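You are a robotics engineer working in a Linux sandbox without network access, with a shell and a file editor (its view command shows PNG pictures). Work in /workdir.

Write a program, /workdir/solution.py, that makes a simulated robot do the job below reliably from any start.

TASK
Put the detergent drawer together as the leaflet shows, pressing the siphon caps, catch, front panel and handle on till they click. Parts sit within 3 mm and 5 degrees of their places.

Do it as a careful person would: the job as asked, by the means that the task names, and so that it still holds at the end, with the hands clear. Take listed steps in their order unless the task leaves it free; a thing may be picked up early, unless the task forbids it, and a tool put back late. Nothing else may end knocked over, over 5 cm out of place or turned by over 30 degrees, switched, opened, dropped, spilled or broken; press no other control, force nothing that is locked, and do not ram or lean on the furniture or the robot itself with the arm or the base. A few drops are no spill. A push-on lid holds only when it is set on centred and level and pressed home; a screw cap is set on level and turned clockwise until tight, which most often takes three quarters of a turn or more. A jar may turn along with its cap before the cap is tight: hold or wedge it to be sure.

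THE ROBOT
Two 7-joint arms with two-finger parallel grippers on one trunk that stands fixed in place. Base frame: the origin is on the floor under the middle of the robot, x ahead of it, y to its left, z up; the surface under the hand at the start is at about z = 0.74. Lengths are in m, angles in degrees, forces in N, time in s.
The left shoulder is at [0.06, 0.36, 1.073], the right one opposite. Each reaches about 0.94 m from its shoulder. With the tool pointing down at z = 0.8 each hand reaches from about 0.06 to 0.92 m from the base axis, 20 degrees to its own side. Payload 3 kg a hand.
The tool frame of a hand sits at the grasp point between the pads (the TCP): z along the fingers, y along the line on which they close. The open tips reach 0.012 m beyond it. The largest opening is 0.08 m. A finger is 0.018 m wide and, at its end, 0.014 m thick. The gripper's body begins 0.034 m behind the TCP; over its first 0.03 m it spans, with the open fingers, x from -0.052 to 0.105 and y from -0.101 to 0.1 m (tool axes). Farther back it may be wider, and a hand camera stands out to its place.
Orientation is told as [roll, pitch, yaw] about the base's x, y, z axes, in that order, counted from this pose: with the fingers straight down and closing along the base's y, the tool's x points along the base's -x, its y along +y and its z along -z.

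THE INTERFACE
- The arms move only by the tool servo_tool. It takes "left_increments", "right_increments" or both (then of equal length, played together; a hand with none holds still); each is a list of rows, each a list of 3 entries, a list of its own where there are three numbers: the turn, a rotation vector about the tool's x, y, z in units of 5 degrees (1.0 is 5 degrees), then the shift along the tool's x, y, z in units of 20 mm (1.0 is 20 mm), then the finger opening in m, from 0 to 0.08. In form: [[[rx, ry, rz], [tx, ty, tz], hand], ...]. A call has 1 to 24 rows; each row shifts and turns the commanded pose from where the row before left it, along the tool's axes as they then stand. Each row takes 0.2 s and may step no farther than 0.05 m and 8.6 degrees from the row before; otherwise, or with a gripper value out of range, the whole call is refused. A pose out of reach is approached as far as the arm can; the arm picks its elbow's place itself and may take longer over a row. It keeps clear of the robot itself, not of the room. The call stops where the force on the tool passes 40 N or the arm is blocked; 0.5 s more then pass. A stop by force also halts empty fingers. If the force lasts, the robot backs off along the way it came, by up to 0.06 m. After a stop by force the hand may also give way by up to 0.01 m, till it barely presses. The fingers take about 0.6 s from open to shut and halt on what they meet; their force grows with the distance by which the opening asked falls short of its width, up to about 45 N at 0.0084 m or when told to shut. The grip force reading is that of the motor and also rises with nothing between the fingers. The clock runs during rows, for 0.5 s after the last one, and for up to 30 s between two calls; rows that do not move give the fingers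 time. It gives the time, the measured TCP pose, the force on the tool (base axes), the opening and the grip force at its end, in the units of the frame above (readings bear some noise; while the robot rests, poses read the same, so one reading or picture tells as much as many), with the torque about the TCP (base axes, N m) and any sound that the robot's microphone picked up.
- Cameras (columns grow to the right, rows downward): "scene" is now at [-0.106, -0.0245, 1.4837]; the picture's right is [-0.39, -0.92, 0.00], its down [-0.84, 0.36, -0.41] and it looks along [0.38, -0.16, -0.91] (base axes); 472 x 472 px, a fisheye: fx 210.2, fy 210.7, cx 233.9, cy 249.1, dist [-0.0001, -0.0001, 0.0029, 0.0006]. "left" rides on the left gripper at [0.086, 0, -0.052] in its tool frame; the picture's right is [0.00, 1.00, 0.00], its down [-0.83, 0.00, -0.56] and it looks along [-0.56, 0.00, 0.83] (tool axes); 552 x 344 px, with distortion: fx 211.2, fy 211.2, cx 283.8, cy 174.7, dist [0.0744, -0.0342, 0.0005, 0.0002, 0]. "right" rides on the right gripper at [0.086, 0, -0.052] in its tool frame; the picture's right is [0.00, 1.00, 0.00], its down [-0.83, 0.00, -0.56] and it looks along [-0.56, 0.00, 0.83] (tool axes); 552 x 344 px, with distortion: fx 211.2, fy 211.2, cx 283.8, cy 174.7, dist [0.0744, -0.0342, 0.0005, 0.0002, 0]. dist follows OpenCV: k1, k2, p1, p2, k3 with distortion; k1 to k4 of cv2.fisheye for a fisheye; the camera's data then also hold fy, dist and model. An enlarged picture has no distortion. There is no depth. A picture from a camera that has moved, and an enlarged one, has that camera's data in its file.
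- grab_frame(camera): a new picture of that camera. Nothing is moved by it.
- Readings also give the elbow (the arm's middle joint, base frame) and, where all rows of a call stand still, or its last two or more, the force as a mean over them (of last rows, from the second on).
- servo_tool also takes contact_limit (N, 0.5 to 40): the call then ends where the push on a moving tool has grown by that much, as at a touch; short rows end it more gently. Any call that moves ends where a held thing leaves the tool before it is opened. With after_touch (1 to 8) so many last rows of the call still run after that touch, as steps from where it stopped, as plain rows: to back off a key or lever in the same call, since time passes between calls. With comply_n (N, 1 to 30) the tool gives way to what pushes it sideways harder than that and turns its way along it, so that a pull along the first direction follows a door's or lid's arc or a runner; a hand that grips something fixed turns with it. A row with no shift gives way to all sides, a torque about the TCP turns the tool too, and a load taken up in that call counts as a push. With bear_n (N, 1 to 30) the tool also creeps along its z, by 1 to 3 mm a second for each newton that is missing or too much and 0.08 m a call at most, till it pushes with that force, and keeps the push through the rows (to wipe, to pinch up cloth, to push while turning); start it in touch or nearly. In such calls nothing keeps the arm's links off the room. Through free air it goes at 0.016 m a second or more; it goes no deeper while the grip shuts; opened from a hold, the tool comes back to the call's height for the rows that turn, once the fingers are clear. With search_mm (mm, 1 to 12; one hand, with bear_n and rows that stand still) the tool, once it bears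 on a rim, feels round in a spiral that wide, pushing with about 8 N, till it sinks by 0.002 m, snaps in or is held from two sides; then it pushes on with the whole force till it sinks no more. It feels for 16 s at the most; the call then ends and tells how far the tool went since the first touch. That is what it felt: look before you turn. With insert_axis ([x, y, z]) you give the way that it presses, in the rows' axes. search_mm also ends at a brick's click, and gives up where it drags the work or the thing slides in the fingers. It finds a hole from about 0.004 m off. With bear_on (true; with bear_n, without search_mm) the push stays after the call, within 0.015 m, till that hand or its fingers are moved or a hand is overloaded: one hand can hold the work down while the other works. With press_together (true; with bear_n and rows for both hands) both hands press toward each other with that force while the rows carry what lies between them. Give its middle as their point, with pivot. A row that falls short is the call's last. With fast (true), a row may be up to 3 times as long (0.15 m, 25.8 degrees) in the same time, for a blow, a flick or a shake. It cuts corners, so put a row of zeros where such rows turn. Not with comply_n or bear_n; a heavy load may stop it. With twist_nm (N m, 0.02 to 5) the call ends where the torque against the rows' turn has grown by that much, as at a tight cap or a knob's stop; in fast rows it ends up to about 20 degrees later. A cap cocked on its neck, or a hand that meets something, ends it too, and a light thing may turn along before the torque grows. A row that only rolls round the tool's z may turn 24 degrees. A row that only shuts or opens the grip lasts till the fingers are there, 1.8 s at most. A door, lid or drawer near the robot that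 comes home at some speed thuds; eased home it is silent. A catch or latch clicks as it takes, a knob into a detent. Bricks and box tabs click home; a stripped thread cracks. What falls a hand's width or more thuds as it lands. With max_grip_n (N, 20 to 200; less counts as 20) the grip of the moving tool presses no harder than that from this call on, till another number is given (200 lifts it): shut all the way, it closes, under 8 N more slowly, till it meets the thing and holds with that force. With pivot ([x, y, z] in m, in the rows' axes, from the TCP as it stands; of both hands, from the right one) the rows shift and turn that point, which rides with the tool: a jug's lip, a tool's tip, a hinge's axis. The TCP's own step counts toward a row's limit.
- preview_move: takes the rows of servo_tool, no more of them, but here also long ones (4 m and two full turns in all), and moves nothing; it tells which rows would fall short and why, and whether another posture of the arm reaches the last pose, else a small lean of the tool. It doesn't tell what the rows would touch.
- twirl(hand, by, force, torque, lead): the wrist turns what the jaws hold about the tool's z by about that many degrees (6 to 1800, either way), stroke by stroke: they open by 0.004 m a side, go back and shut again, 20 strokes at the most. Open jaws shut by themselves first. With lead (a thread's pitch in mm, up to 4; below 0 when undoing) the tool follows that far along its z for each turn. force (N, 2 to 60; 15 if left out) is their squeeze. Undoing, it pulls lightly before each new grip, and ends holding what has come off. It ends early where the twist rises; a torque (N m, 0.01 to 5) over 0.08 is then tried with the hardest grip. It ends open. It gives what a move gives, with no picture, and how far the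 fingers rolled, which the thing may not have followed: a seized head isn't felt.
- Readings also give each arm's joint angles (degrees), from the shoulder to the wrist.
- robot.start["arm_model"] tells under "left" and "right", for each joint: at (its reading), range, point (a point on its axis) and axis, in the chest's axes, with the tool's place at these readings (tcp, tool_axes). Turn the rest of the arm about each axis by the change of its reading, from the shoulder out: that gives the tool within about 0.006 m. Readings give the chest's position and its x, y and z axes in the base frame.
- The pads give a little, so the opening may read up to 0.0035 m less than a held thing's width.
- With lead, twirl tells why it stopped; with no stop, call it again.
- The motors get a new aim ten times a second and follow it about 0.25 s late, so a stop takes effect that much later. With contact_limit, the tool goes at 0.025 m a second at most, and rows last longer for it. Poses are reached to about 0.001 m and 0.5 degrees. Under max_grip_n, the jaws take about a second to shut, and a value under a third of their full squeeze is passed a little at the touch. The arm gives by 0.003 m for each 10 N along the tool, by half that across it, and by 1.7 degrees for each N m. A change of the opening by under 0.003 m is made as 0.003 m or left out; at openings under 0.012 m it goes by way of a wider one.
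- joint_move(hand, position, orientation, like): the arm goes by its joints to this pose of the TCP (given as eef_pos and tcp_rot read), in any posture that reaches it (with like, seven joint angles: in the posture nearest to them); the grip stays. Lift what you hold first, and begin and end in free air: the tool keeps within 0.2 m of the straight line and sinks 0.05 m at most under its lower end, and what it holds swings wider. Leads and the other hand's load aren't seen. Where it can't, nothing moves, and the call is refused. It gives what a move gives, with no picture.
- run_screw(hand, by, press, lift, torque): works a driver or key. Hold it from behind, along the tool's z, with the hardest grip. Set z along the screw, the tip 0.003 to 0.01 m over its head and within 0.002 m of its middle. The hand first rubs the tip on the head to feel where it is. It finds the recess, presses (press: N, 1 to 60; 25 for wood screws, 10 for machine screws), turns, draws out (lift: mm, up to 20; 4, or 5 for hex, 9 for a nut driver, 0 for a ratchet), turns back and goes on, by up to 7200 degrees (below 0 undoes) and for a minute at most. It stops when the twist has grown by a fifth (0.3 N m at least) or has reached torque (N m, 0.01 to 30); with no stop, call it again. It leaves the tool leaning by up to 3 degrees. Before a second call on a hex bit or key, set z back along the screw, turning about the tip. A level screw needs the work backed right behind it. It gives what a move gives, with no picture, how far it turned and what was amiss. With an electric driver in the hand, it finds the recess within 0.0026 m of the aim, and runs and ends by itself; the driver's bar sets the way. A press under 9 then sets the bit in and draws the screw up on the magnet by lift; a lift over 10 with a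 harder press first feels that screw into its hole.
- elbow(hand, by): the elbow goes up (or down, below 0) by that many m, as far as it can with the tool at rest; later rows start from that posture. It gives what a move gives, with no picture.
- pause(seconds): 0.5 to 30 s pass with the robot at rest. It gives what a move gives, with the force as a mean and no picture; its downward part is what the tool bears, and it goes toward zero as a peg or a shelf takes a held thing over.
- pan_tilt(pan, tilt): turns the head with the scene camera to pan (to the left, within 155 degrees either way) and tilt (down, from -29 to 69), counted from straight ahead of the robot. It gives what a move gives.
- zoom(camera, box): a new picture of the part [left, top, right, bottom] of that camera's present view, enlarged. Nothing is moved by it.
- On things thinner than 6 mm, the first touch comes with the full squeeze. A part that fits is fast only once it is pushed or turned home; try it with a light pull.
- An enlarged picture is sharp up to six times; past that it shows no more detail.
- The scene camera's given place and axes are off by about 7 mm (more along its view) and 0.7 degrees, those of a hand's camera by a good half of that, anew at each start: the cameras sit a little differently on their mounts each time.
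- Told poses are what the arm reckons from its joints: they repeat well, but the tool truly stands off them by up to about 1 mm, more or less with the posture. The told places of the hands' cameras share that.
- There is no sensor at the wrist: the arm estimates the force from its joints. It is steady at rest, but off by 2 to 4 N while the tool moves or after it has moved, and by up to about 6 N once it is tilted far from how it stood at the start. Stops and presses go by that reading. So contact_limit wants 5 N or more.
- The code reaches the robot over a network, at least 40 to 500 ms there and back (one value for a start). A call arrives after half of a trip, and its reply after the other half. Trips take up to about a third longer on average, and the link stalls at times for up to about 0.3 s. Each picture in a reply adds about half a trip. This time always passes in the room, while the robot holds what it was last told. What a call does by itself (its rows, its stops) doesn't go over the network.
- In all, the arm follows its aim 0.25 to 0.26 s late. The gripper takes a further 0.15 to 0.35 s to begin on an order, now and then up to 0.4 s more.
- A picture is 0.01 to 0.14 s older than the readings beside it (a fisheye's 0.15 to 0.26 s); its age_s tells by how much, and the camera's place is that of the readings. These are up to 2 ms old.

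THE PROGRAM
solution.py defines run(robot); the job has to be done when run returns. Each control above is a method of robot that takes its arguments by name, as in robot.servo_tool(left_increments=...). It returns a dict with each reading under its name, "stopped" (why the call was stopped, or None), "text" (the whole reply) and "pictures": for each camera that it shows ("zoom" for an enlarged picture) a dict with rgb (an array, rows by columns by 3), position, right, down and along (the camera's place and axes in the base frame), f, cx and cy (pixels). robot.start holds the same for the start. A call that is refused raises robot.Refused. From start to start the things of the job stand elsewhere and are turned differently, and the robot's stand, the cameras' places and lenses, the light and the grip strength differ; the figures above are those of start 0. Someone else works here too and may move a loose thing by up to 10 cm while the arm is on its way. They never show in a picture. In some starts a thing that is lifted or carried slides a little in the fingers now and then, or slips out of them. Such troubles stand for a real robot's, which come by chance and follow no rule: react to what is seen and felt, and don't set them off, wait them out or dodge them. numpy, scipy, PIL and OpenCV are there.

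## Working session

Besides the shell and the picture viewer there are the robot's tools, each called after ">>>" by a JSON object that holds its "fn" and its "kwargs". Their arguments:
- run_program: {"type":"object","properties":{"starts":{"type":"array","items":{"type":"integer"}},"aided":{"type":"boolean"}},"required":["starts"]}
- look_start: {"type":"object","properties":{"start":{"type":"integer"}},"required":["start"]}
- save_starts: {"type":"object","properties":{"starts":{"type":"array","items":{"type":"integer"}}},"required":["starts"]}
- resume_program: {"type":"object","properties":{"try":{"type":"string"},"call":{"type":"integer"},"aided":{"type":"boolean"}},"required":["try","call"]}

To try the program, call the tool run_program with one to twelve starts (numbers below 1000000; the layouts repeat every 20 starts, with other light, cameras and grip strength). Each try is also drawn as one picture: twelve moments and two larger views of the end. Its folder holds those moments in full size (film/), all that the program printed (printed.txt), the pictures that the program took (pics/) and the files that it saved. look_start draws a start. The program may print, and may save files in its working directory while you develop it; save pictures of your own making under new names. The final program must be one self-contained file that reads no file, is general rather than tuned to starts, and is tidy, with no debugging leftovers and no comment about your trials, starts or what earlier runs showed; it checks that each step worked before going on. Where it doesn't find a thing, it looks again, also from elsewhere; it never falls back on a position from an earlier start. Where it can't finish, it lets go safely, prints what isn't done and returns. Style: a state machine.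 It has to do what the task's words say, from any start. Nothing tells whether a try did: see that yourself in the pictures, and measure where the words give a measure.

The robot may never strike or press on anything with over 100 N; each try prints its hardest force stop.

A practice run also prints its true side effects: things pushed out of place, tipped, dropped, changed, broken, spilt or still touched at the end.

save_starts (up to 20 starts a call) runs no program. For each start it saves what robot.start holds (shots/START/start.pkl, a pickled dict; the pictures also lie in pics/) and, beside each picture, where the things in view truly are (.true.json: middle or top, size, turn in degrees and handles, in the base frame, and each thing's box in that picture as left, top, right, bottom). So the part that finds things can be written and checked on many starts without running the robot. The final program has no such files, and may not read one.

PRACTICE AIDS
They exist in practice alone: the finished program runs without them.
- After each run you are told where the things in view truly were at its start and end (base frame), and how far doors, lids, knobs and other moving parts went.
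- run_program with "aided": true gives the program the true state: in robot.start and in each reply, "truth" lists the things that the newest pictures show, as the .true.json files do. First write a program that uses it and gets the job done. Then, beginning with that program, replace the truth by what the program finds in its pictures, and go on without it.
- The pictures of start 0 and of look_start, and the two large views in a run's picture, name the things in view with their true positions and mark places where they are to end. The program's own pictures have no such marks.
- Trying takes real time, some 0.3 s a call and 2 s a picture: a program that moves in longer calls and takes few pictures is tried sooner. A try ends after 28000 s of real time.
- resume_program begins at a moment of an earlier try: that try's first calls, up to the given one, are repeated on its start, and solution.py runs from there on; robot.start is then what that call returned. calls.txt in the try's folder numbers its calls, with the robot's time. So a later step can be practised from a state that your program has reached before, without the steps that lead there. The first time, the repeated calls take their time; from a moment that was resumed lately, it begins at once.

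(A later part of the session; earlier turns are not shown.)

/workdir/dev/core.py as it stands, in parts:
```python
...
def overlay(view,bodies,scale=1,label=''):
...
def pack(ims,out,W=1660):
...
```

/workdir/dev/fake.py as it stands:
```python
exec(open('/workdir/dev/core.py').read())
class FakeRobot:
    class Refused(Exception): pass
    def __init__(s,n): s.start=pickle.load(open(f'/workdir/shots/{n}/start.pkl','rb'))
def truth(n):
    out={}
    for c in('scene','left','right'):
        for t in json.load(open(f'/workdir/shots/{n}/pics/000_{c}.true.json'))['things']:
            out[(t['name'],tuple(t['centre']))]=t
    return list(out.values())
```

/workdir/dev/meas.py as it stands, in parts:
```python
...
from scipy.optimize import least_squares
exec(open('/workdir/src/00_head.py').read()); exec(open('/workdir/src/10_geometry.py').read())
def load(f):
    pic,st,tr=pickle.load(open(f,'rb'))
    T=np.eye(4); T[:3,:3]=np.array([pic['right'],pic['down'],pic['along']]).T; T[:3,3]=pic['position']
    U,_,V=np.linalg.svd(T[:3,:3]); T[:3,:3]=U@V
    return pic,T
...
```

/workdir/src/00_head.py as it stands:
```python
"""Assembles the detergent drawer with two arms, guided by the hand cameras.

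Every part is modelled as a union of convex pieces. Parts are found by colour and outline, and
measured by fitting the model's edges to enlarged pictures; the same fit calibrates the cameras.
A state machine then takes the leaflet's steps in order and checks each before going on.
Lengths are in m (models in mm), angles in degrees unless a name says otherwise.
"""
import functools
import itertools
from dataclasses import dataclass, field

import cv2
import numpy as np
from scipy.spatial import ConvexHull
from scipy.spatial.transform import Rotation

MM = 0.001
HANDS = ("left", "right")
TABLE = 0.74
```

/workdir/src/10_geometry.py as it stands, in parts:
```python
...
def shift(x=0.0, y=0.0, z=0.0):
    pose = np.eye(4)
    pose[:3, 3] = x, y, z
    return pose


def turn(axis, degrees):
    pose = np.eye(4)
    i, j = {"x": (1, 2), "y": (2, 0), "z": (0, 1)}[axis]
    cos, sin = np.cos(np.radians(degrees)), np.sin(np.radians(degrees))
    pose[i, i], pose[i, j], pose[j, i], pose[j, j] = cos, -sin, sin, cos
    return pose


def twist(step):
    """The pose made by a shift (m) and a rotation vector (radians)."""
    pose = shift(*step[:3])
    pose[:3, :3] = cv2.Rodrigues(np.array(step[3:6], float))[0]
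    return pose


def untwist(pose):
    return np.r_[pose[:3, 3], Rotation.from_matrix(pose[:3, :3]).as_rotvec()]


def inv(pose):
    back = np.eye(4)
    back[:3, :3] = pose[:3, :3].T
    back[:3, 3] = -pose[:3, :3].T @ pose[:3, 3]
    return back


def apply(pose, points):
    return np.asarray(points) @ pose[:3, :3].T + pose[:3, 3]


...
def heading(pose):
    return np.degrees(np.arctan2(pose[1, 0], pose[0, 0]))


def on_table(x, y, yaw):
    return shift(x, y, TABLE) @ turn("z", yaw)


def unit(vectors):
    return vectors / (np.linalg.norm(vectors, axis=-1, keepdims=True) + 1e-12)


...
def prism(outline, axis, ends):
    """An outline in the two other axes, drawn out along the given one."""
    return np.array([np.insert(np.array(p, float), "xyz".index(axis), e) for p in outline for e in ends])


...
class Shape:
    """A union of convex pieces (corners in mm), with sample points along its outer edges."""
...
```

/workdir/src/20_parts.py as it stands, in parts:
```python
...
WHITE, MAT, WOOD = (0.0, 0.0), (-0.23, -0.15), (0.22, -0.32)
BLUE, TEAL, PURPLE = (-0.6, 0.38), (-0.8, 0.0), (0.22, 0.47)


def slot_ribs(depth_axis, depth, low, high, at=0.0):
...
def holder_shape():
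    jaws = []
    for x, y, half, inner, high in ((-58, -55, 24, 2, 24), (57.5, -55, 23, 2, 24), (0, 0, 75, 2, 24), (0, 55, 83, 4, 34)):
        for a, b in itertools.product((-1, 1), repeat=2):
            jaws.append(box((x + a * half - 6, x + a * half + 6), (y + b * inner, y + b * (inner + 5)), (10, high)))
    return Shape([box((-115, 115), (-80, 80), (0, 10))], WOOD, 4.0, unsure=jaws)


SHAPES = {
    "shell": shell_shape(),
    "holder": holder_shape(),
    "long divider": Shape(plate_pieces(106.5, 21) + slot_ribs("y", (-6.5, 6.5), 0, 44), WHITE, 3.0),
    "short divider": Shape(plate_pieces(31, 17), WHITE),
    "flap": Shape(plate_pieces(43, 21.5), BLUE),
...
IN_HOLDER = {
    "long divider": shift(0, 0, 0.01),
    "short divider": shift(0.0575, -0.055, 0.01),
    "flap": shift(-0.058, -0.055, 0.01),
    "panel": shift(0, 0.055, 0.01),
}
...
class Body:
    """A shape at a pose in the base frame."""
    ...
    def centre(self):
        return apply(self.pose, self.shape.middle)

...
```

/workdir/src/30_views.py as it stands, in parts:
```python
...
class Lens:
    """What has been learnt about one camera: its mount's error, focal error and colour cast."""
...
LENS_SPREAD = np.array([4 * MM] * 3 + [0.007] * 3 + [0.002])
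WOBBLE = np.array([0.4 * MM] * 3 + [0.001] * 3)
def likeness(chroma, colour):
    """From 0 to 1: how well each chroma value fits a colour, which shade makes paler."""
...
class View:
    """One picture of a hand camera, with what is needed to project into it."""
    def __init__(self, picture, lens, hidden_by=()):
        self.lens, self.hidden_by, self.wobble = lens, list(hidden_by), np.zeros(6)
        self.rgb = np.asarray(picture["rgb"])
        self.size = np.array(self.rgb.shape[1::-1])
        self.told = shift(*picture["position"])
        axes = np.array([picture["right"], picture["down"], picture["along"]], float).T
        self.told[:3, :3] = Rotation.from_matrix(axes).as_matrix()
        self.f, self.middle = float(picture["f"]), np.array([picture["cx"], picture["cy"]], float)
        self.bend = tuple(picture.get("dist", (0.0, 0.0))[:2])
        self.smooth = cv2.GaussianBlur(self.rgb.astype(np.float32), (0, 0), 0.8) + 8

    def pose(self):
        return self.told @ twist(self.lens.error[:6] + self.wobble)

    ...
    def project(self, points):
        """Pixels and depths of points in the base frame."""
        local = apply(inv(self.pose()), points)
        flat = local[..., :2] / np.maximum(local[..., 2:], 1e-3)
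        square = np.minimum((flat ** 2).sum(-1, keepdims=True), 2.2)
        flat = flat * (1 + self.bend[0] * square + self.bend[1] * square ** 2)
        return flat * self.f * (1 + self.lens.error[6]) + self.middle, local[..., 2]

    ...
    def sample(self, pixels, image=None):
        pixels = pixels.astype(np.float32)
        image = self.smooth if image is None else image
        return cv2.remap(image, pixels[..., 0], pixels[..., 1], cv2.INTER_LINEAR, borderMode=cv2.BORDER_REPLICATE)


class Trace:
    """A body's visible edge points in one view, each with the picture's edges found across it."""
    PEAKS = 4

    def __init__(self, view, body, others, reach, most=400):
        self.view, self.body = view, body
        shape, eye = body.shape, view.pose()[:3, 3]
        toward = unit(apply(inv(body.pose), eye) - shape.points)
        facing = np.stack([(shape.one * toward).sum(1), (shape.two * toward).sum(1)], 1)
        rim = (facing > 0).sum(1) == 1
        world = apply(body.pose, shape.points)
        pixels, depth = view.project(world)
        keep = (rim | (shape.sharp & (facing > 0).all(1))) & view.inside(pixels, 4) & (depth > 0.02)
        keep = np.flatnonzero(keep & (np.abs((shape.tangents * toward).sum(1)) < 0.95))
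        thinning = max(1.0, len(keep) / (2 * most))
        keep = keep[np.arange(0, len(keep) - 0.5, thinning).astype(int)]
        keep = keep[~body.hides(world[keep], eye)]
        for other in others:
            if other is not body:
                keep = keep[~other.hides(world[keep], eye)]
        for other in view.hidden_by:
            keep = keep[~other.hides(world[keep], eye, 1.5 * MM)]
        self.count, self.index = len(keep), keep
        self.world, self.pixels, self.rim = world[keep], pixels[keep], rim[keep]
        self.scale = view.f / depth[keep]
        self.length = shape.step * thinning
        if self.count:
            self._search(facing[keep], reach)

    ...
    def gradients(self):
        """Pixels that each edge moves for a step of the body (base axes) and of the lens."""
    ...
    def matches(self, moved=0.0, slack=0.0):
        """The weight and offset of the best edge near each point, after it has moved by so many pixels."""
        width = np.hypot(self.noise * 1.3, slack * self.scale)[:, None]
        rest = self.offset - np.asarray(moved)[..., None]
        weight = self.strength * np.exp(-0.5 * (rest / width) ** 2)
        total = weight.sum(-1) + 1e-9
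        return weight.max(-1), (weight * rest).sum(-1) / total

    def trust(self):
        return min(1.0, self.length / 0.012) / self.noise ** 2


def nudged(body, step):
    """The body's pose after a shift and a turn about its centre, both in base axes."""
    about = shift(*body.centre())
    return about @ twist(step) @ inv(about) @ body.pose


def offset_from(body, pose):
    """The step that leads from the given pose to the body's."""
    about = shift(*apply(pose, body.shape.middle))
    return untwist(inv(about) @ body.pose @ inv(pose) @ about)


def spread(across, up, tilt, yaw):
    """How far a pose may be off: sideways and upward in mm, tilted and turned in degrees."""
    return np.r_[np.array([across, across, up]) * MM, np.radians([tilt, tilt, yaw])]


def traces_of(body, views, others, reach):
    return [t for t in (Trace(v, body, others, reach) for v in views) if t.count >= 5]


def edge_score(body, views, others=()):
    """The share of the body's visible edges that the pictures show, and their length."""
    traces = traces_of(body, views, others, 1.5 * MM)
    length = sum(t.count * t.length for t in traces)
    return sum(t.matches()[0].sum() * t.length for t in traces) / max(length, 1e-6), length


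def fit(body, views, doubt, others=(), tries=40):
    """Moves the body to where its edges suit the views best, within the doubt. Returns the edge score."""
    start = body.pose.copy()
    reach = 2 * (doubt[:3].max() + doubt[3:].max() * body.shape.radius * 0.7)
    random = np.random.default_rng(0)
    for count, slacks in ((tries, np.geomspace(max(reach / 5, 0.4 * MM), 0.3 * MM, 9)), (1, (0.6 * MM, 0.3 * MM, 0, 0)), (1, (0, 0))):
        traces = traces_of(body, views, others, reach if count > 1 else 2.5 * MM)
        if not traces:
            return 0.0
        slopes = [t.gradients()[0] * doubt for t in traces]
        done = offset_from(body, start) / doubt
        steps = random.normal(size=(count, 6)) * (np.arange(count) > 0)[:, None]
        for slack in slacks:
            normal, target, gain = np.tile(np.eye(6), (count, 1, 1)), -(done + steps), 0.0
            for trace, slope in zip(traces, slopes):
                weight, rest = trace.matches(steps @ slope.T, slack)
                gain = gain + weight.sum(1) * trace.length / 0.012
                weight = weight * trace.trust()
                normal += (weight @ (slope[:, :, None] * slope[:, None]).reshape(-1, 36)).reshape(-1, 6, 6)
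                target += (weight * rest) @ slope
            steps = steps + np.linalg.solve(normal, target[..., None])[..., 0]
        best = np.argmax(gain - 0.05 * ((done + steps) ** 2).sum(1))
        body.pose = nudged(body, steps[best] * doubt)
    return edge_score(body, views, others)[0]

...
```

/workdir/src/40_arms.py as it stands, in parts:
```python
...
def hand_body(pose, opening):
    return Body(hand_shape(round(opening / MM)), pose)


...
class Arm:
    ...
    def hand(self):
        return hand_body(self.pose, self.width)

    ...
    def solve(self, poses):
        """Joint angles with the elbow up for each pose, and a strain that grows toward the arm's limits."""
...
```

```bash
cd /workdir && cat >> dev/fake.py <<'E'
NAMES={'drawer shell':'shell','liquid flap':'flap','softener insert':'insert','siphon cap':'cap','stop catch':'catch','front panel':'panel','pull handle':'handle','slotted holder':'holder'}
def survey(n):
    d=pickle.load(open(glob.glob(f'/workdir/runs/0[01][09]_start{20+n}/survey.pkl')[0],'rb'))
    L={h:Lens() for h in HANDS}
    views=[View(p,L[h],[hand_body(*x) for x in hands]) for h,p,hands,_ in d]
    tr={}
    for o in d:
        for t in o[3]: tr[(t['name'],tuple(t['centre']))]=dict(t,name=NAMES.get(t['name'],t['name']))
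    return views,list(tr.values())
E
python3 - <<'E'
exec(open('dev/fake.py').read())
ims=[]
for n in (14,18,9):
    v,t=survey(n); ims+=[x.rgb for x in v]
pack([cv2.resize(i,None,fx=.75,fy=.75,interpolation=cv2.INTER_AREA) for i in ims],'/tmp/a.png')
print([ (t['size']) for n in range(20) for t in survey(n)[1] if t['name']=='leaflet'])
E
```

```text
[[0.42, 0.193, 0.265], [0.42, 0.193, 0.265], [0.42, 0.193, 0.265], [0.42, 0.193, 0.265], [0.42, 0.193, 0.265], [0.42, 0.193, 0.265], [0.42, 0.193, 0.265], [0.42, 0.193, 0.265], [0.42, 0.193, 0.265], [0.42, 0.193, 0.265], [0.42, 0.193, 0.265], [0.42, 0.193, 0.265], [0.42, 0.193, 0.265], [0.42, 0.193, 0.265], [0.42, 0.193, 0.265], [0.42, 0.193, 0.265]]
```

View /tmp/a.png

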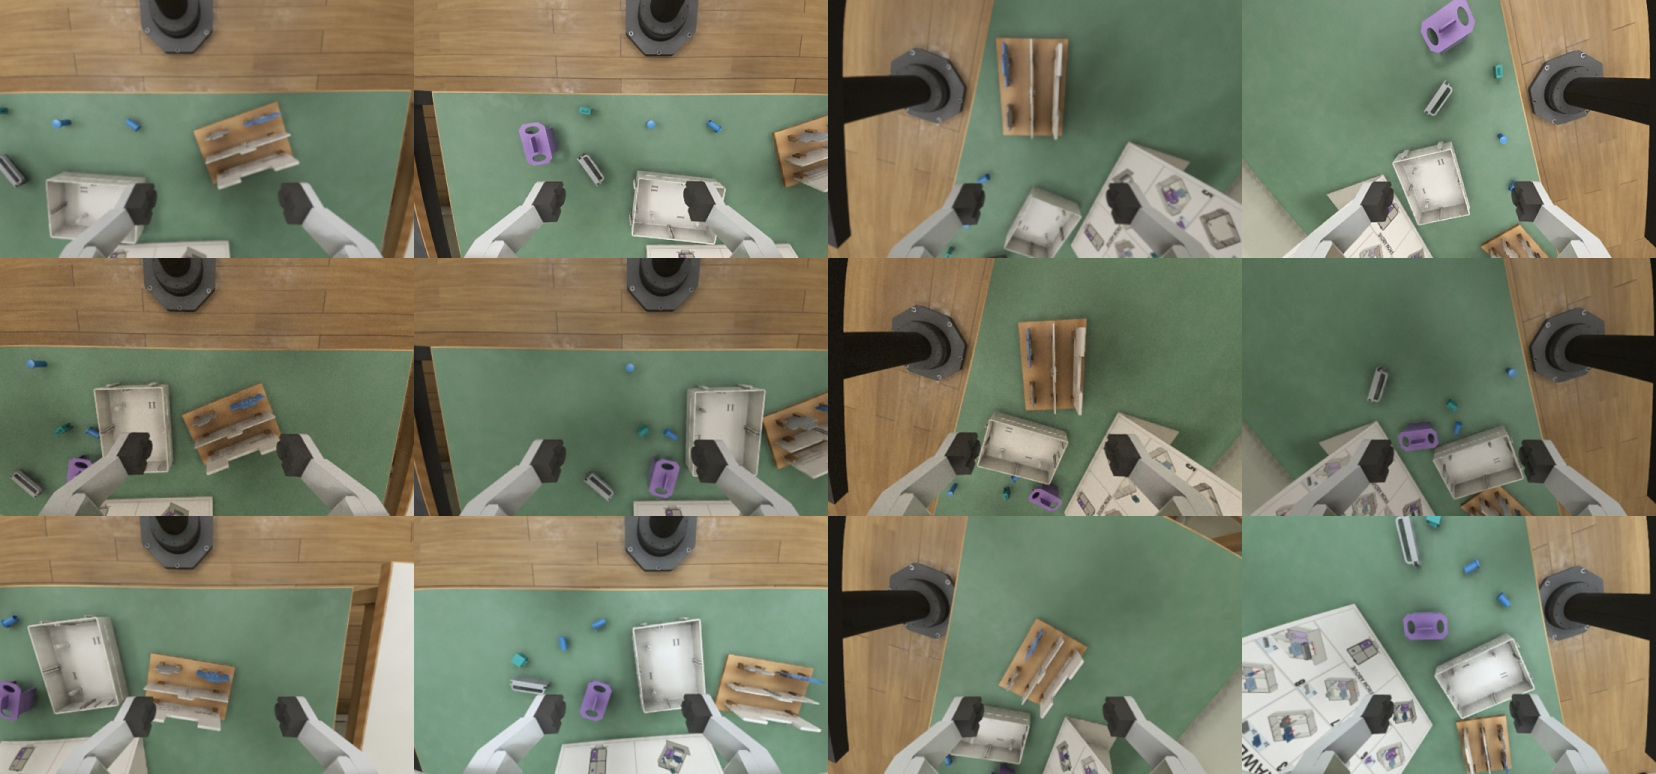

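```bash
cd /workdir && python3 - <<'E'
p='src/20_parts.py'; s=open(p).read()
s=s.replace("""BLUE, TEAL, PURPLE = (-0.6, 0.38), (-0.8, 0.0), (0.22, 0.47)
""","""BLUE, TEAL, PURPLE = (-0.6, 0.38), (-0.8, 0.0), (0.22, 0.47)
COLOURS = (WHITE, MAT, WOOD, BLUE, TEAL, PURPLE)
""")
s=s.replace("""    "holder": holder_shape(),
""","""    "holder": holder_shape(),
    "leaflet": Shape([prism([(0, 0), (130, 265), (193, 0)], "y", (-210, 210))], WHITE, 8.0),
""")
open(p,'w').write(s)
p='src/30_views.py'; s=open(p).read()
s=s.replace('''        return cv2.remap(image, pixels[..., 0], pixels[..., 1], cv2.INTER_LINEAR, borderMode=cv2.BORDER_REPLICATE)
''','''        return cv2.remap(image, pixels[..., 0], pixels[..., 1], cv2.INTER_LINEAR, borderMode=cv2.BORDER_REPLICATE)

    def learn_cast(self):
        """Takes the lens's colour cast from the mat."""
        for _ in range(2):
            chroma = self.chroma(self.smooth)
            mat = chroma[(chroma[..., 0] < -0.12) & (chroma[..., 1] < 0)]
            if len(mat) > 2000:
                self.lens.cast = self.lens.cast + np.median(mat, axis=0) - MAT

    @functools.cached_property
    def shares(self):
        """For each colour, how surely each pixel has that one rather than another."""
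        chroma = self.chroma(self.smooth)
        fits = np.array([likeness(chroma, colour) ** 2 for colour in COLOURS])
        return dict(zip(COLOURS, (fits / (fits.sum(0) + 0.003)).astype(np.float32)))

    def covered(self, bodies, margin):
        """The pixels that show these bodies, grown by the margin, or a hand."""
        mask = np.zeros(self.rgb.shape[:2], np.uint8)
        for body in list(bodies) + self.hidden_by:
            for piece in body.shape.pieces:
                first, second = np.triu_indices(min(len(piece), 8))
                pixels, depth = self.project(apply(body.pose, np.vstack([piece, (piece[first] + piece[second]) / 2])))
                if (depth > 0.01).mean() > 0.7:
                    hull = cv2.convexHull(np.round(pixels[depth > 0.01].clip(-3000, 3000)).astype(np.int32))
                    grown = (1.5 * MM if body in self.hidden_by else margin) * self.f / np.median(depth[depth > 0.01])
                    cv2.fillConvexPoly(mask, hull, 1)
                    cv2.polylines(mask, [hull], True, 1, int(np.clip(2 * grown, 1, 80)))
        return mask
''')
open(p,'w').write(s)
E
cat > src/35_finding.py <<'E'


# ---------------------------------------------------------------- finding things

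class Chart:
    """Views laid flat on a patch of the table, less what the known bodies and the hands hide."""

    def __init__(self, views, known=(), middle=(0.72, 0.0), half=(0.46, 0.8), cell=4 * MM, margin=6 * MM):
        self.views, self.cell = views, cell
        axes = [m + cell * np.arange(-round(h / cell), round(h / cell) + 1) for m, h in zip(middle, half)]
        self.grid = np.stack(np.meshgrid(*axes, indexing="ij"), -1)
        self.masks = [view.covered(known, margin) for view in views]

    def layers(self, colour, height=0.0):
        """For each view, how surely each cell shows the colour at this height; NaN where it is not seen."""
        points = np.dstack([self.grid, np.full(self.grid.shape[:2], TABLE + height)])
        layers = []
        for view, mask in zip(self.views, self.masks):
            pixels, depth = view.project(points)
            seen = view.inside(pixels) & (depth > 0.02) & (view.sample(pixels, mask) == 0)
            layers.append(np.where(seen, view.sample(pixels, view.shares[colour]), np.nan))
        return np.array(layers)

    def somewhere(self, colour, heights=(0.0,), unseen=0.0):
        return np.nan_to_num(np.fmax.reduce(np.vstack([self.layers(colour, h) for h in heights])), nan=unseen)

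    def everywhere(self, colour, heights=(0.0,), unseen=0.0):
        return np.nan_to_num(np.fmin.reduce(np.vstack([self.layers(colour, h) for h in heights])), nan=unseen)

    def cells(self, points):
        return (np.asarray(points)[..., :2] - self.grid[0, 0]) / self.cell

    def lookup(self, image, points):
        index = np.round(self.cells(points)).astype(int).clip(0, np.array(image.shape) - 1)
        return image[index[..., 0], index[..., 1]]

    def best_place(self, patterns, yaws, reach):
        """Where patterns (a map, and a region as a test of x and y) fit best. Returns the pose and the mean fit."""
        steps = self.cell * np.arange(-round(reach / self.cell), round(reach / self.cell) + 1)
        offsets = np.dstack(np.meshgrid(steps, steps, indexing="ij"))
        best = None, -1.0
        for yaw in yaws:
            x, y = np.moveaxis(offsets @ turn("z", yaw)[:2, :2], 2, 0)
            score = sum(cv2.filter2D(image, -1, (region(x, y) / region(x, y).sum()).astype(np.float32),
                                     borderType=cv2.BORDER_CONSTANT) for image, region in patterns) / len(patterns)
            if score.max() > best[1]:
                best = on_table(*self.grid[np.unravel_index(score.argmax(), score.shape)], yaw), score.max()
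        return best

    def shadow(self, body, view):
        """The cells that the body hides in this view."""
        eye, image = view.pose()[:3, 3], np.zeros(self.grid.shape[:2], np.float32)
        for piece in body.shape.pieces:
            rays = apply(body.pose, piece) - eye
            cells = self.cells(eye + rays * (TABLE - eye[2]) / np.minimum(rays[:, 2:], -0.01))
            middle = cells.mean(0)
            cells = cells - 0.4 * unit(cells - middle)
            cv2.fillConvexPoly(image, cv2.convexHull(np.round(cells[:, ::-1] * 8).astype(np.int32)), 1.0, shift=3)
        return image


def band(half_x, half_y, inner, outer):
    """The region between two margins around a rectangle."""
    def region(x, y):
        beyond = np.maximum(np.abs(x) - half_x, np.abs(y) - half_y)
        return (beyond > inner) & (beyond < outer)
    return region


def find_leaflet(views):
    """The standing leaflet, by its lower edge."""
    chart = Chart(views)
    edge = band(1.0, 0.21, 0.004, 0.025)
    patterns = [(chart.everywhere(WHITE, unseen=0.5), lambda x, y: (x > 0.004) & (x < 0.03) & (np.abs(y) < 0.206)),
                (chart.somewhere(MAT, unseen=0.5), lambda x, y: (x < -0.004) & (x > -0.02) & (np.abs(y) < 0.23)),
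                (chart.somewhere(MAT, unseen=0.5), lambda x, y: (x > 0) & (x < 0.08) & edge(x, y))]
    pose, score = chart.best_place(patterns, np.arange(-40, 41, 2), 0.26)
    return Body(SHAPES["leaflet"], pose) if score > 0.7 else None


def find_box(name, views, known):
    """The shell or the holder, by its footprint; which end is the front is left open."""
    chart = Chart(views, known)
    if name == "shell":
        half, heights = (0.08, 0.11), (0.0, 0.05)
        inside = 1 - np.maximum(chart.somewhere(MAT, heights, 0.5), chart.somewhere(WOOD, heights))
    else:
        half, heights = (0.115, 0.08), (0.005,)
        inside = chart.somewhere(WOOD, heights, 0.4)
    patterns = [(inside, band(*half, -0.03, -0.002)), (chart.somewhere(MAT, heights, 0.5), band(*half, 0.002, 0.016))]
    pose, score = chart.best_place(patterns, np.arange(0, 180, 3), 0.17)
    return Body(SHAPES[name], pose) if score > 0.72 else None


class Table:
    """Where the table top is, and what stands on it besides the known bodies."""

    def __init__(self, views, known):
        self.chart = chart = Chart(views, known, margin=0.012)
        mat = chart.somewhere(MAT, unseen=-1.0)
        sure = cv2.morphologyEx((mat > 0.7).astype(np.uint8), cv2.MORPH_OPEN, np.ones((7, 7), np.uint8))
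        top = cv2.fillConvexPoly(np.zeros_like(sure), cv2.convexHull(cv2.findNonZero(sure)), 1)
        self.to_edge = cv2.distanceTransform(np.pad(top, 1), cv2.DIST_L2, 5)[1:-1, 1:-1] * chart.cell
        strange = ((mat >= 0) & (mat < 0.3) & (self.to_edge > 0.012)).astype(np.uint8)
        count, labels = cv2.connectedComponents(cv2.morphologyEx(strange, cv2.MORPH_OPEN, np.ones((8, 8), np.uint8)))
        self.clutter = []
        for label in range(1, count):
            outline = cv2.convexHull(chart.grid[labels == label].astype(np.float32))[:, 0]
            middle = outline.mean(0)
            shape = Shape([prism((outline - middle) / MM, "z", (0, 105))], step=8.0)
            self.clutter.append(Body(shape, on_table(*middle, 0)))

    def inland(self, points):
        """How far each point lies from the table's edge."""
        return self.chart.lookup(self.to_edge, points)


def resting(shape, rest, x, y, yaw):
    """The pose of a shape that rests on the table in the given attitude, with its middle over x, y."""
    pose = turn("z", yaw) @ rest
    middle = apply(pose, shape.middle)
    return shift(x - middle[0], y - middle[1], TABLE - apply(pose, shape.corners)[:, 2].min()) @ pose


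def match_outline(kind, views, known, seed):
    """The resting poses near the seed whose outlines cover the most of the part's colour, best first."""
    shape = kind.shape
    chart = Chart(views, known, seed, [2.4 * shape.radius] * 2, shape.radius / 20, 3 * MM)
    layers = chart.layers(shape.colour)
    used = np.argsort(np.isnan(layers[:, 30:-30, 30:-30]).mean((1, 2)))[:3]
    evidence = np.pad(np.nan_to_num(2 * layers - 1, nan=-0.1), ((0, 0), (14, 14), (14, 14))).astype(np.float32)
    found = []
    for rest, yaws in kind.rests:
        for yaw in yaws:
            body = Body(shape, resting(shape, rest, *seed, yaw))
            shadows = {i: chart.shadow(body, views[i]) for i in used}
            score = sum(cv2.matchTemplate(evidence[i], shadows[i], cv2.TM_CCORR) for i in used)
            step = (np.array(np.unravel_index(score.argmax(), score.shape)) - 14) * chart.cell
            area = sum((shadows[i] * ~np.isnan(layers[i])).sum() for i in used) + 0.3 * shadows[used[0]].sum()
            found.append((score.max(), score.max() / max(area, 1), Body(shape, shift(*step) @ body.pose)))
    return sorted(found, key=lambda entry: -entry[0])


def spot(kind, views, known, table=None, near=None):
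    """The likeliest resting poses of a part of this kind, apart from the known bodies; none if it is not seen."""
    chart = Chart(views, known) if near is None else Chart(views, known, near[:2], (0.16, 0.16))
    layers = chart.layers(kind.shape.colour, 0.012)
    mean = np.nansum(layers, 0) / np.maximum((~np.isnan(layers)).sum(0), 1)
    if table is not None:
        mean = mean * (table.inland(chart.grid) > 0.008)
    size = 2 * round(0.35 * kind.shape.radius / chart.cell) + 1
    mean = cv2.GaussianBlur(mean.astype(np.float32), (2 * size + 1, 2 * size + 1), size / 2)
    peaks = np.argwhere((mean > 0.15) & (mean == cv2.dilate(mean, np.ones((2 * size + 1,) * 2, np.uint8))))
    best = []
    for peak in sorted(peaks, key=lambda p: -mean[tuple(p)])[:6]:
        found = match_outline(kind, views, known, chart.grid[tuple(peak)])
        if found[0][1] > 0.2 and (not best or found[0][1] > best[0][1]):
            best = found
    return best
E
cat > src/25_kinds.py <<'E'


@dataclass(eq=False)
class Kind:
    """What is known of one kind of loose part."""
    shape: Shape
    turns: tuple        # yaws that leave it looking the same
    rests: list         # the attitudes it can rest in, upright first, each with the yaws to try


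def rests(*attitudes):
    return [(turn(axis, degrees), np.arange(0, span, 15)) for axis, degrees, span in attitudes]


KINDS = {
    "cap": Kind(SHAPES["cap"], tuple(range(0, 360, 30)), rests(("x", 0, 1), ("x", 85, 360), ("x", 180, 1))),
    "catch": Kind(SHAPES["catch"], (0, 180), rests(("x", 0, 180), ("x", 90, 360), ("y", 90, 360))),
    "insert": Kind(SHAPES["insert"], (0, 180), rests(("x", 0, 180), ("y", 88.5, 360))),
    "handle": Kind(SHAPES["handle"], (0,), rests(("x", 0, 360), ("x", -90, 360), ("x", 180, 360))),
}
E
cat > dev/t_find.py <<'E'
exec(open('/workdir/dev/fake.py').read())
ims=[]
for n in (map(int,sys.argv[1:]) if len(sys.argv)>1 else range(20)):
    views,tr=survey(n); t0=time.time()
    for v in views[:2]: v.learn_cast()
    def err(b,name,per=180):
        c=b.centre(); ts=[t for t in tr if t['name']==name]
        if not ts: return name[:4]+' ?'
        t=min(ts,key=lambda t:np.hypot(*(c[:2]-t['centre'][:2])))
        tilt=np.degrees(np.arccos(b.pose[2,2]))
        yaw=(heading(b.pose)+(-90 if name=='leaflet' else 0)-t['yaw']+per/2)%per-per/2
        bad=np.hypot(*(c[:2]-t['centre'][:2]))>0.012 or abs(tilt-t['tilt'])>10
        return '%s%s %d,%d/%d'%('!!' if bad else '',name[:4],*np.round((c[:2]-t['centre'][:2])*1000),yaw if name!='cap' or tilt>5 else 0)
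    known=[]; out=[]
    b=find_leaflet(views); out.append(err(b,'leaflet') if b else 'NO leaflet'); known+=[b] if b else []
    for name in('shell','holder'):
        b=find_box(name,views,known); out.append(err(b,name) if b else 'NO '+name)
        if b:
            known.append(b)
            if name=='holder':
                ty=[t for t in tr if t['name']=='holder'][0]['yaw']
                if abs((heading(b.pose)-ty+180)%360-180)>90: b.pose=b.pose@turn('z',180)
                known+=[Body(SHAPES[k],b.pose@T) for k,T in IN_HOLDER.items()]
    t1=time.time(); table=Table(views,known)
    for name in('insert','cap','cap','catch','handle'):
        f=spot(KINDS[name],views,known,table)
        out.append(err(f[0][2],name,360 if name in('handle','cap') else 180)+' q%.2f'%f[0][1] if f else 'NO '+name)
        if f: known.append(f[0][2])
    table=Table(views,known)
    print(n,'|'.join(out),'cl',[c.centre()[:2].round(2).tolist() for c in table.clutter],'%.1f %.1f'%(t1-t0,time.time()-t1))
    if len(sys.argv)>1: ims+=[overlay(v,known+table.clutter[:0]) for v in views]
if ims: pack(ims,'/tmp/a.png')
E
python3 dev/t_find.py
```

```text
0 leaf 0,-3/-1|shel 7,2/-1|hold -2,0/1|inse -1,-3/-5 q0.61|cap -4,-5/86 q0.53|cap -1,-6/0 q0.40|catc -6,-7/0 q0.56|!!hand 423,552/49 q0.32 cl [] 2.0 2.1
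1 leaf 4,-2/-1|shel 9,-1/-1|hold -2,-1/0|inse 2,-4/3 q0.61|cap 2,1/0 q0.38|cap 1,-1/0 q0.36|catc 5,3/-4 q0.45|hand 2,3/-5 q0.35 cl [] 2.1 1.5
2 leaf 1,-3/0|shel 1,-3/2|hold -2,3/1|inse -2,0/-4 q0.58|cap 1,-4/-83 q0.49|!!cap -2,-3/94 q0.36|catc 0,-3/4 q0.47|hand 1,-5/2 q0.28 cl [[1.05, -0.57]] 2.1 1.9
3 leaf 2,0/-2|shel 6,4/0|hold 0,5/0|inse -1,2/2 q0.68|cap -2,2/99 q0.62|cap -2,4/-85 q0.53|catc -2,1/7 q0.57|hand -2,2/7 q0.47 cl [] 2.1 1.2
4 leaf 4,-4/0|shel -1,-1/-3|hold 2,-4/-1|inse 2,0/2 q0.60|cap 3,-1/0 q0.52|cap 3,-1/-85 q0.51|catc 2,-1/-3 q0.57|hand 2,-1/1 q0.33 cl [] 2.1 1.5
5 leaf 5,0/0|shel 7,1/0|hold -1,-1/1|inse 1,0/7 q0.49|cap 0,0/-87 q0.50|cap 3,-1/0 q0.36|catc 3,3/0 q0.65|!!hand 7,-12/-1 q0.22 cl [] 2.1 1.7
6 leaf 5,-6/1|shel 4,-6/-2|hold -2,-6/1|inse -2,-4/-7 q0.47|cap -1,-5/-84 q0.58|cap -5,-4/0 q0.45|catc -2,-6/83 q0.54|!!hand 2,-12/175 q0.41 cl [] 2.1 2.4
7 leaf ?|!!shel -5,12/-1|hold 1,2/0|inse 4,-2/-5 q0.65|cap -3,6/-95 q0.49|cap -2,0/0 q0.30|!!catc -3,0/-11 q0.62|!!hand 4,0/-174 q0.43 cl [] 2.0 2.1
8 leaf -4,-5/1|shel -2,1/0|hold -5,-3/1|inse -5,-4/-1 q0.54|cap -5,-7/-89 q0.49|cap -4,-5/0 q0.42|catc -6,1/88 q0.43|!!hand -4,-12/172 q0.23 cl [] 2.1 1.5
9 leaf 1,-2/-1|shel 7,1/1|hold 5,-3/1|inse -2,0/3 q0.59|cap 4,1/-82 q0.46|cap 2,-1/93 q0.46|catc 2,1/-7 q0.56|!!hand 4,-2/176 q0.40 cl [] 2.1 1.2
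10 leaf -1,-6/2|shel 1,-11/1|hold -3,-4/1|inse -1,-6/6 q0.59|cap -4,-4/-85 q0.54|cap -2,-2/0 q0.34|catc -3,-1/-12 q0.37|!!hand -1,-3/178 q0.42 cl [] 2.1 2.0
11 leaf 1,-1/-1|shel -2,2/-2|hold -3,0/0|inse -3,1/6 q0.63|cap 0,-1/0 q0.52|cap 0,-2/0 q0.50|catc 0,-1/-6 q0.52|!!hand 4,-1/-177 q0.29 cl [] 2.1 1.5
12 leaf 4,0/1|shel 4,4/2|hold 1,-5/0|inse 7,-2/2 q0.48|cap 5,1/-65 q0.23|NO cap|!!catc 3,-1/25 q0.24|!!hand 430,560/159 q0.37 cl [[1.06, -0.61]] 2.2 2.4
13 leaf 0,-4/-1|shel 2,-7/0|hold 5,-2/0|inse -5,2/3 q0.60|cap 0,0/0 q0.53|cap -2,-2/0 q0.52|catc -4,-2/2 q0.67|hand -2,-1/-2 q0.46 cl [] 2.2 1.5
14 leaf ?|shel 2,8/0|hold 4,3/2|inse 5,2/6 q0.45|cap 1,-1/-82 q0.49|cap 3,0/0 q0.44|!!catc 4,3/9 q0.57|hand 3,2/-3 q0.50 cl [] 2.2 1.3
15 leaf -4,6/1|shel 9,3/2|hold 1,4/1|inse 0,3/-5 q0.53|!!cap -1,3/84 q0.53|cap 0,0/0 q0.49|!!catc 1,2/6 q0.44|!!hand 4,2/-178 q0.36 cl [[1.07, -0.53]] 2.2 1.6
16 leaf 8,-5/0|shel -1,1/0|hold -1,1/-2|inse 4,-3/8 q0.62|!!cap 2,0/94 q0.41|cap 1,-3/0 q0.28|!!catc 2,-2/-8 q0.41|!!hand -1,1/-2 q0.40 cl [] 2.2 2.0
17 leaf ?|shel -4,3/2|hold -1,3/0|inse -3,4/7 q0.54|!!cap -1,3/94 q0.66|cap -1,0/0 q0.41|catc -1,2/8 q0.55|!!hand -1,-2/-177 q0.47 cl [] 2.1 1.9
18 leaf ?|shel 6,1/1|hold 1,0/1|inse 1,0/-3 q0.70|cap -1,0/82 q0.59|cap -4,1/0 q0.45|!!catc -4,1/-4 q0.57|!!hand 6,-10/-2 q0.55 cl [] 2.0 1.5
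19 leaf 5,-1/-1|shel -1,-1/1|hold -2,1/0|inse -2,-2/5 q0.68|!!cap -1,3/96 q0.48|cap 0,0/-91 q0.43|!!catc -3,-2/-1 q0.72|hand 0,3/-2 q0.39 cl [] 2.1 1.2
```

```bash
cd /workdir && python3 - <<'E'
p='src/30_views.py'; s=open(p).read()
i=s.index('def spread(')
s=s[:i]+'''def spread(across, up, tilt, yaw):
    """How far a pose may be off, as a matrix: sideways and upward in mm, tilted and turned in degrees."""
    return np.diag(np.r_[np.array([across, across, up]) * MM, np.radians([tilt, tilt, yaw])])


def traces_of(body, views, others, reach):
    return [t for t in (Trace(v, body, others, reach) for v in views) if t.count >= 5]


def edge_score(body, views, others=()):
    """The share of the body's visible edges that the pictures show, and their length."""
    traces = traces_of(body, views, others, 1.5 * MM)
    length = sum(t.count * t.length for t in traces)
    return sum(t.matches()[0].sum() * t.length for t in traces) / max(length, 1e-6), length


def fit(body, views, doubt, others=(), tries=60):
    """Moves the body to where its edges suit the views best, within the doubt. Returns the edge score."""
    start, sizes = body.pose.copy(), np.linalg.norm(doubt, axis=1)
    reach = 2 * (sizes[:3].max() + sizes[3:].max() * body.shape.radius * 0.7)
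    random = np.random.default_rng(0)
    coarse = np.geomspace(max(reach / 5, 0.4 * MM), 0.3 * MM, 9)
    for count, slacks in ((tries, coarse), (1, (0.6 * MM, 0.3 * MM, 0, 0)), (1, (0, 0))):
        traces = traces_of(body, views, others, reach if count > 1 else 2.5 * MM)
        if not traces:
            return 0.0
        slopes = [t.gradients()[0] @ doubt for t in traces]
        done = np.linalg.solve(doubt, offset_from(body, start))
        steps = random.normal(size=(count, 6)) * (np.arange(count) > 0)[:, None]
        for slack in slacks:
            normal, target, gain = np.tile(np.eye(6), (count, 1, 1)), -(done + steps), 0.0
            for trace, slope in zip(traces, slopes):
                weight, rest = trace.matches(steps @ slope.T, slack)
                gain = gain + weight.sum(1) * trace.length / 0.012
                weight = weight * trace.trust()
                normal += (weight @ (slope[:, :, None] * slope[:, None]).reshape(-1, 36)).reshape(-1, 6, 6)
                target += (weight * rest) @ slope
            steps = steps + np.linalg.solve(normal, target[..., None])[..., 0]
        best = np.argmax(gain - 0.05 * ((done + steps) ** 2).sum(1))
        body.pose = nudged(body, doubt @ steps[best])
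    return edge_score(body, views, others)[0]


def pin(view, body, doubt, others=()):
    """Moves the view, not the body, till the body's edges suit it. Returns the edge score."""
    seen = Body(body.shape, body.pose.copy())
    score = fit(seen, [view], doubt, [other for other in others if other is not body])
    view.wobble = untwist(inv(view.told @ twist(view.lens.error[:6])) @ body.pose @ inv(seen.pose) @ view.pose())
    return score


def adjust(doubts, views, others=(), lenses=(), slacks=(0.6 * MM, 0.3 * MM, 0)):
    """Fits the bodies and the given lenses together. Each view may stand off its told place a little."""
    bodies, lenses = list(doubts), list(lenses)
    starts = [b.pose.copy() for b in bodies]
    others = bodies + [other for other in others if other not in bodies]
    scales = block_diag(*doubts.values(), *[np.diag(LENS_SPREAD)] * len(lenses), *[np.diag(WOBBLE * v.play) for v in views])
    at_lens = 6 * len(bodies)
    at_view = at_lens + 7 * len(lenses)
    for slack in slacks:
        done = [offset_from(b, s) for b, s in zip(bodies, starts)] + [k.error for k in lenses] + [v.wobble for v in views]
        done = np.linalg.solve(scales, np.concatenate(done))
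        traces, slopes = [], []
        for i, body in enumerate(bodies):
            for trace in traces_of(body, views, others, 2.5 * slack + 2 * MM):
                by_body, by_lens = trace.gradients()
                k = at_view + 6 * views.index(trace.view)
                slope = np.zeros((trace.count, len(scales)))
                slope[:, 6 * i:6 * i + 6], slope[:, k:k + 6] = by_body, by_lens[:, :6]
                if trace.view.lens in lenses:
                    j = at_lens + 7 * lenses.index(trace.view.lens)
                    slope[:, j:j + 7] = by_lens
                traces.append(trace)
                slopes.append(slope @ scales)
        step = np.zeros(len(scales))
        for _ in range(5):
            normal, target = np.eye(len(scales)), -(done + step)
            for trace, slope in zip(traces, slopes):
                weight, rest = trace.matches(slope @ step, slack)
                normal += slope.T @ (slope * (weight * trace.trust())[:, None])
                target += slope.T @ (weight * trace.trust() * rest)
            step += np.linalg.solve(normal, target)
        step = scales @ step
        for i, body in enumerate(bodies):
            body.pose = nudged(body, step[6 * i:6 * i + 6])
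        for i, lens in enumerate(lenses):
            lens.error = lens.error + step[at_lens + 7 * i:at_lens + 7 * i + 7]
        for i, view in enumerate(views):
            view.wobble = view.wobble + step[at_view + 6 * i:at_view + 6 * i + 6]
'''
s=s.replace("self.lens, self.hidden_by, self.wobble = lens, list(hidden_by), np.zeros(6)","self.lens, self.hidden_by, self.wobble, self.play = lens, list(hidden_by), np.zeros(6), 1.0")
s=s.replace("return self.told @ twist(self.lens.error[:6] + self.wobble)","return self.told @ twist(self.lens.error[:6]) @ twist(self.wobble)")
open(p,'w').write(s)
p='src/00_head.py'; s=open(p).read()
s=s.replace("from scipy.spatial import ConvexHull","from scipy.linalg import block_diag\nfrom scipy.spatial import ConvexHull")
open(p,'w').write(s)
E
cat > dev/t_cal.py <<'E'
exec(open('/workdir/dev/fake.py').read())
res={}
for n in (map(int,sys.argv[1:]) if len(sys.argv)>1 else range(20)):
    views,tr=survey(n); t0=time.time()
    for v in views[:2]: v.learn_cast()
    T={t['name']:t for t in tr}
    lf=find_leaflet(views); sh=find_box('shell',views,[lf]); ho=find_box('holder',views,[lf,sh])
    sc=np.zeros((2,2,4))
    for k in (0,1):
        for i,v in enumerate(views):
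            sc[0,k,i]=fit(Body(sh.shape,sh.pose@turn('z',180*k)),[v],spread(6,2,.3,2),[lf])
            H=ho.pose@turn('z',180*k); pl=[Body(SHAPES[m],H@P) for m,P in IN_HOLDER.items()]
            sc[1,k,i]=fit(Body(ho.shape,H),[v],spread(5,2,.3,2),[lf,sh]+pl)
    ks=sc.sum(2).argmax(1)
    ok=[abs((heading(b.pose)+180*k-T[m]['yaw']+180)%360-180)<90 for b,k,m in zip((sh,ho),ks,('shell','holder'))]
    for b,m in((sh,'shell'),(ho,'holder')):
        if abs((heading(b.pose)-T[m]['yaw']+180)%360-180)>90: b.pose=b.pose@turn('z',180)
    # calibrate on the true poses
    sh.pose=on_table(*T['shell']['centre'][:2],T['shell']['yaw'])@shift(0,.0035,0); ho.pose=on_table(*T['holder']['centre'][:2],T['holder']['yaw'])
    pl=[Body(SHAPES[m],ho.pose@P) for m,P in IN_HOLDER.items()]
    ps=[pin(v,sh,spread(5,3,.4,1),[lf]) for v in views]
    lenses=[v.lens for v in views[:2]]
    adjust({sh:spread(.5,.1,.1,.4),ho:spread(.5,.1,.1,.4),**{b:spread(1,.5,.5,.5) for b in pl}},views,[lf],lenses,slacks=(.002,.001,.0005,0,0))
    print(n,ok,sc.sum(2).ravel(),np.array(ps),np.array([edge_score(sh,[v],[lf])[0] for v in views]),'w',np.array([np.linalg.norm(v.wobble[:3])*1e3 for v in views]),'%.1f'%(time.time()-t0))
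    res[n]=[k.error for k in lenses]
if len(sys.argv)==1: pickle.dump(res,open('/workdir/dev/survey_cal.pkl','wb'))
E
python3 dev/t_cal.py
```

```text
0 [np.False_, np.False_] [0. 0. 0. 0.] [0. 0. 0. 0.] [0. 0. 0. 0.] w [0. 0. 0. 0.] 2.2
1 [np.False_, np.False_] [0. 0. 0. 0.] [0. 0. 0. 0.] [0. 0. 0. 0.] w [0. 0. 0. 0.] 2.3
2 [np.True_, np.False_] [0. 0. 0. 0.] [0. 0. 0. 0.] [0. 0. 0. 0.] w [0. 0. 0. 0.] 2.3
3 [np.False_, np.False_] [0. 0. 0. 0.] [0. 0. 0. 0.] [0. 0. 0. 0.] w [0. 0. 0. 0.] 2.3
4 [np.True_, np.False_] [0. 0. 0. 0.] [0. 0. 0. 0.] [0. 0. 0. 0.] w [0. 0. 0. 0.] 2.3
5 [np.False_, np.False_] [0. 0. 0. 0.] [0. 0. 0. 0.] [0. 0. 0. 0.] w [0. 0. 0. 0.] 2.2
6 [np.False_, np.False_] [0. 0. 0. 0.] [0. 0. 0. 0.] [0. 0. 0. 0.] w [0. 0. 0. 0.] 2.2
7 [np.True_, np.True_] [0.74 0.62 1.24 1.36] [0.41 0.   0.36 0.  ] [0.13 0.   0.14 0.  ] w [0. 0. 0. 0.] 2.6
8 [np.False_, np.False_] [0. 0. 0. 0.] [0. 0. 0. 0.] [0. 0. 0. 0.] w [0. 0. 0. 0.] 2.3
9 [np.False_, np.False_] [0. 0. 0. 0.] [0. 0. 0. 0.] [0. 0. 0. 0.] w [0. 0. 0. 0.] 2.3
10 [np.False_, np.False_] [0. 0. 0. 0.] [0. 0. 0. 0.] [0. 0. 0. 0.] w [0. 0. 0. 0.] 2.3
11 [np.True_, np.False_] [0. 0. 0. 0.] [0. 0. 0. 0.] [0. 0. 0. 0.] w [0. 0. 0. 0.] 2.3
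12 [np.True_, np.True_] [0.64 0.59 1.32 1.44] [0.33 0.   0.33 0.  ] [0.09 0.   0.2  0.  ] w [0. 0. 0. 0.] 2.7
13 [np.False_, np.False_] [0. 0. 0. 0.] [0. 0. 0. 0.] [0. 0. 0. 0.] w [0. 0. 0. 0.] 2.2
14 [np.False_, np.False_] [0. 0. 0. 0.] [0. 0. 0. 0.] [0. 0. 0. 0.] w [0. 0. 0. 0.] 2.2
15 [np.False_, np.False_] [0. 0. 0. 0.] [0. 0. 0. 0.] [0. 0. 0. 0.] w [0. 0. 0. 0.] 2.2
16 [np.True_, np.False_] [0. 0. 0. 0.] [0. 0. 0. 0.] [0. 0. 0. 0.] w [0. 0. 0. 0.] 2.2
17 [np.True_, np.False_] [0. 0. 0. 0.] [0. 0. 0. 0.] [0. 0. 0. 0.] w [0. 0. 0. 0.] 2.2
18 [np.False_, np.False_] [0. 0. 0. 0.] [0. 0. 0. 0.] [0. 0. 0. 0.] w [0. 0. 0. 0.] 2.2
19 [np.True_, np.False_] [0. 0. 0. 0.] [0. 0. 0. 0.] [0. 0. 0. 0.] w [0. 0. 0. 0.] 2.2
```

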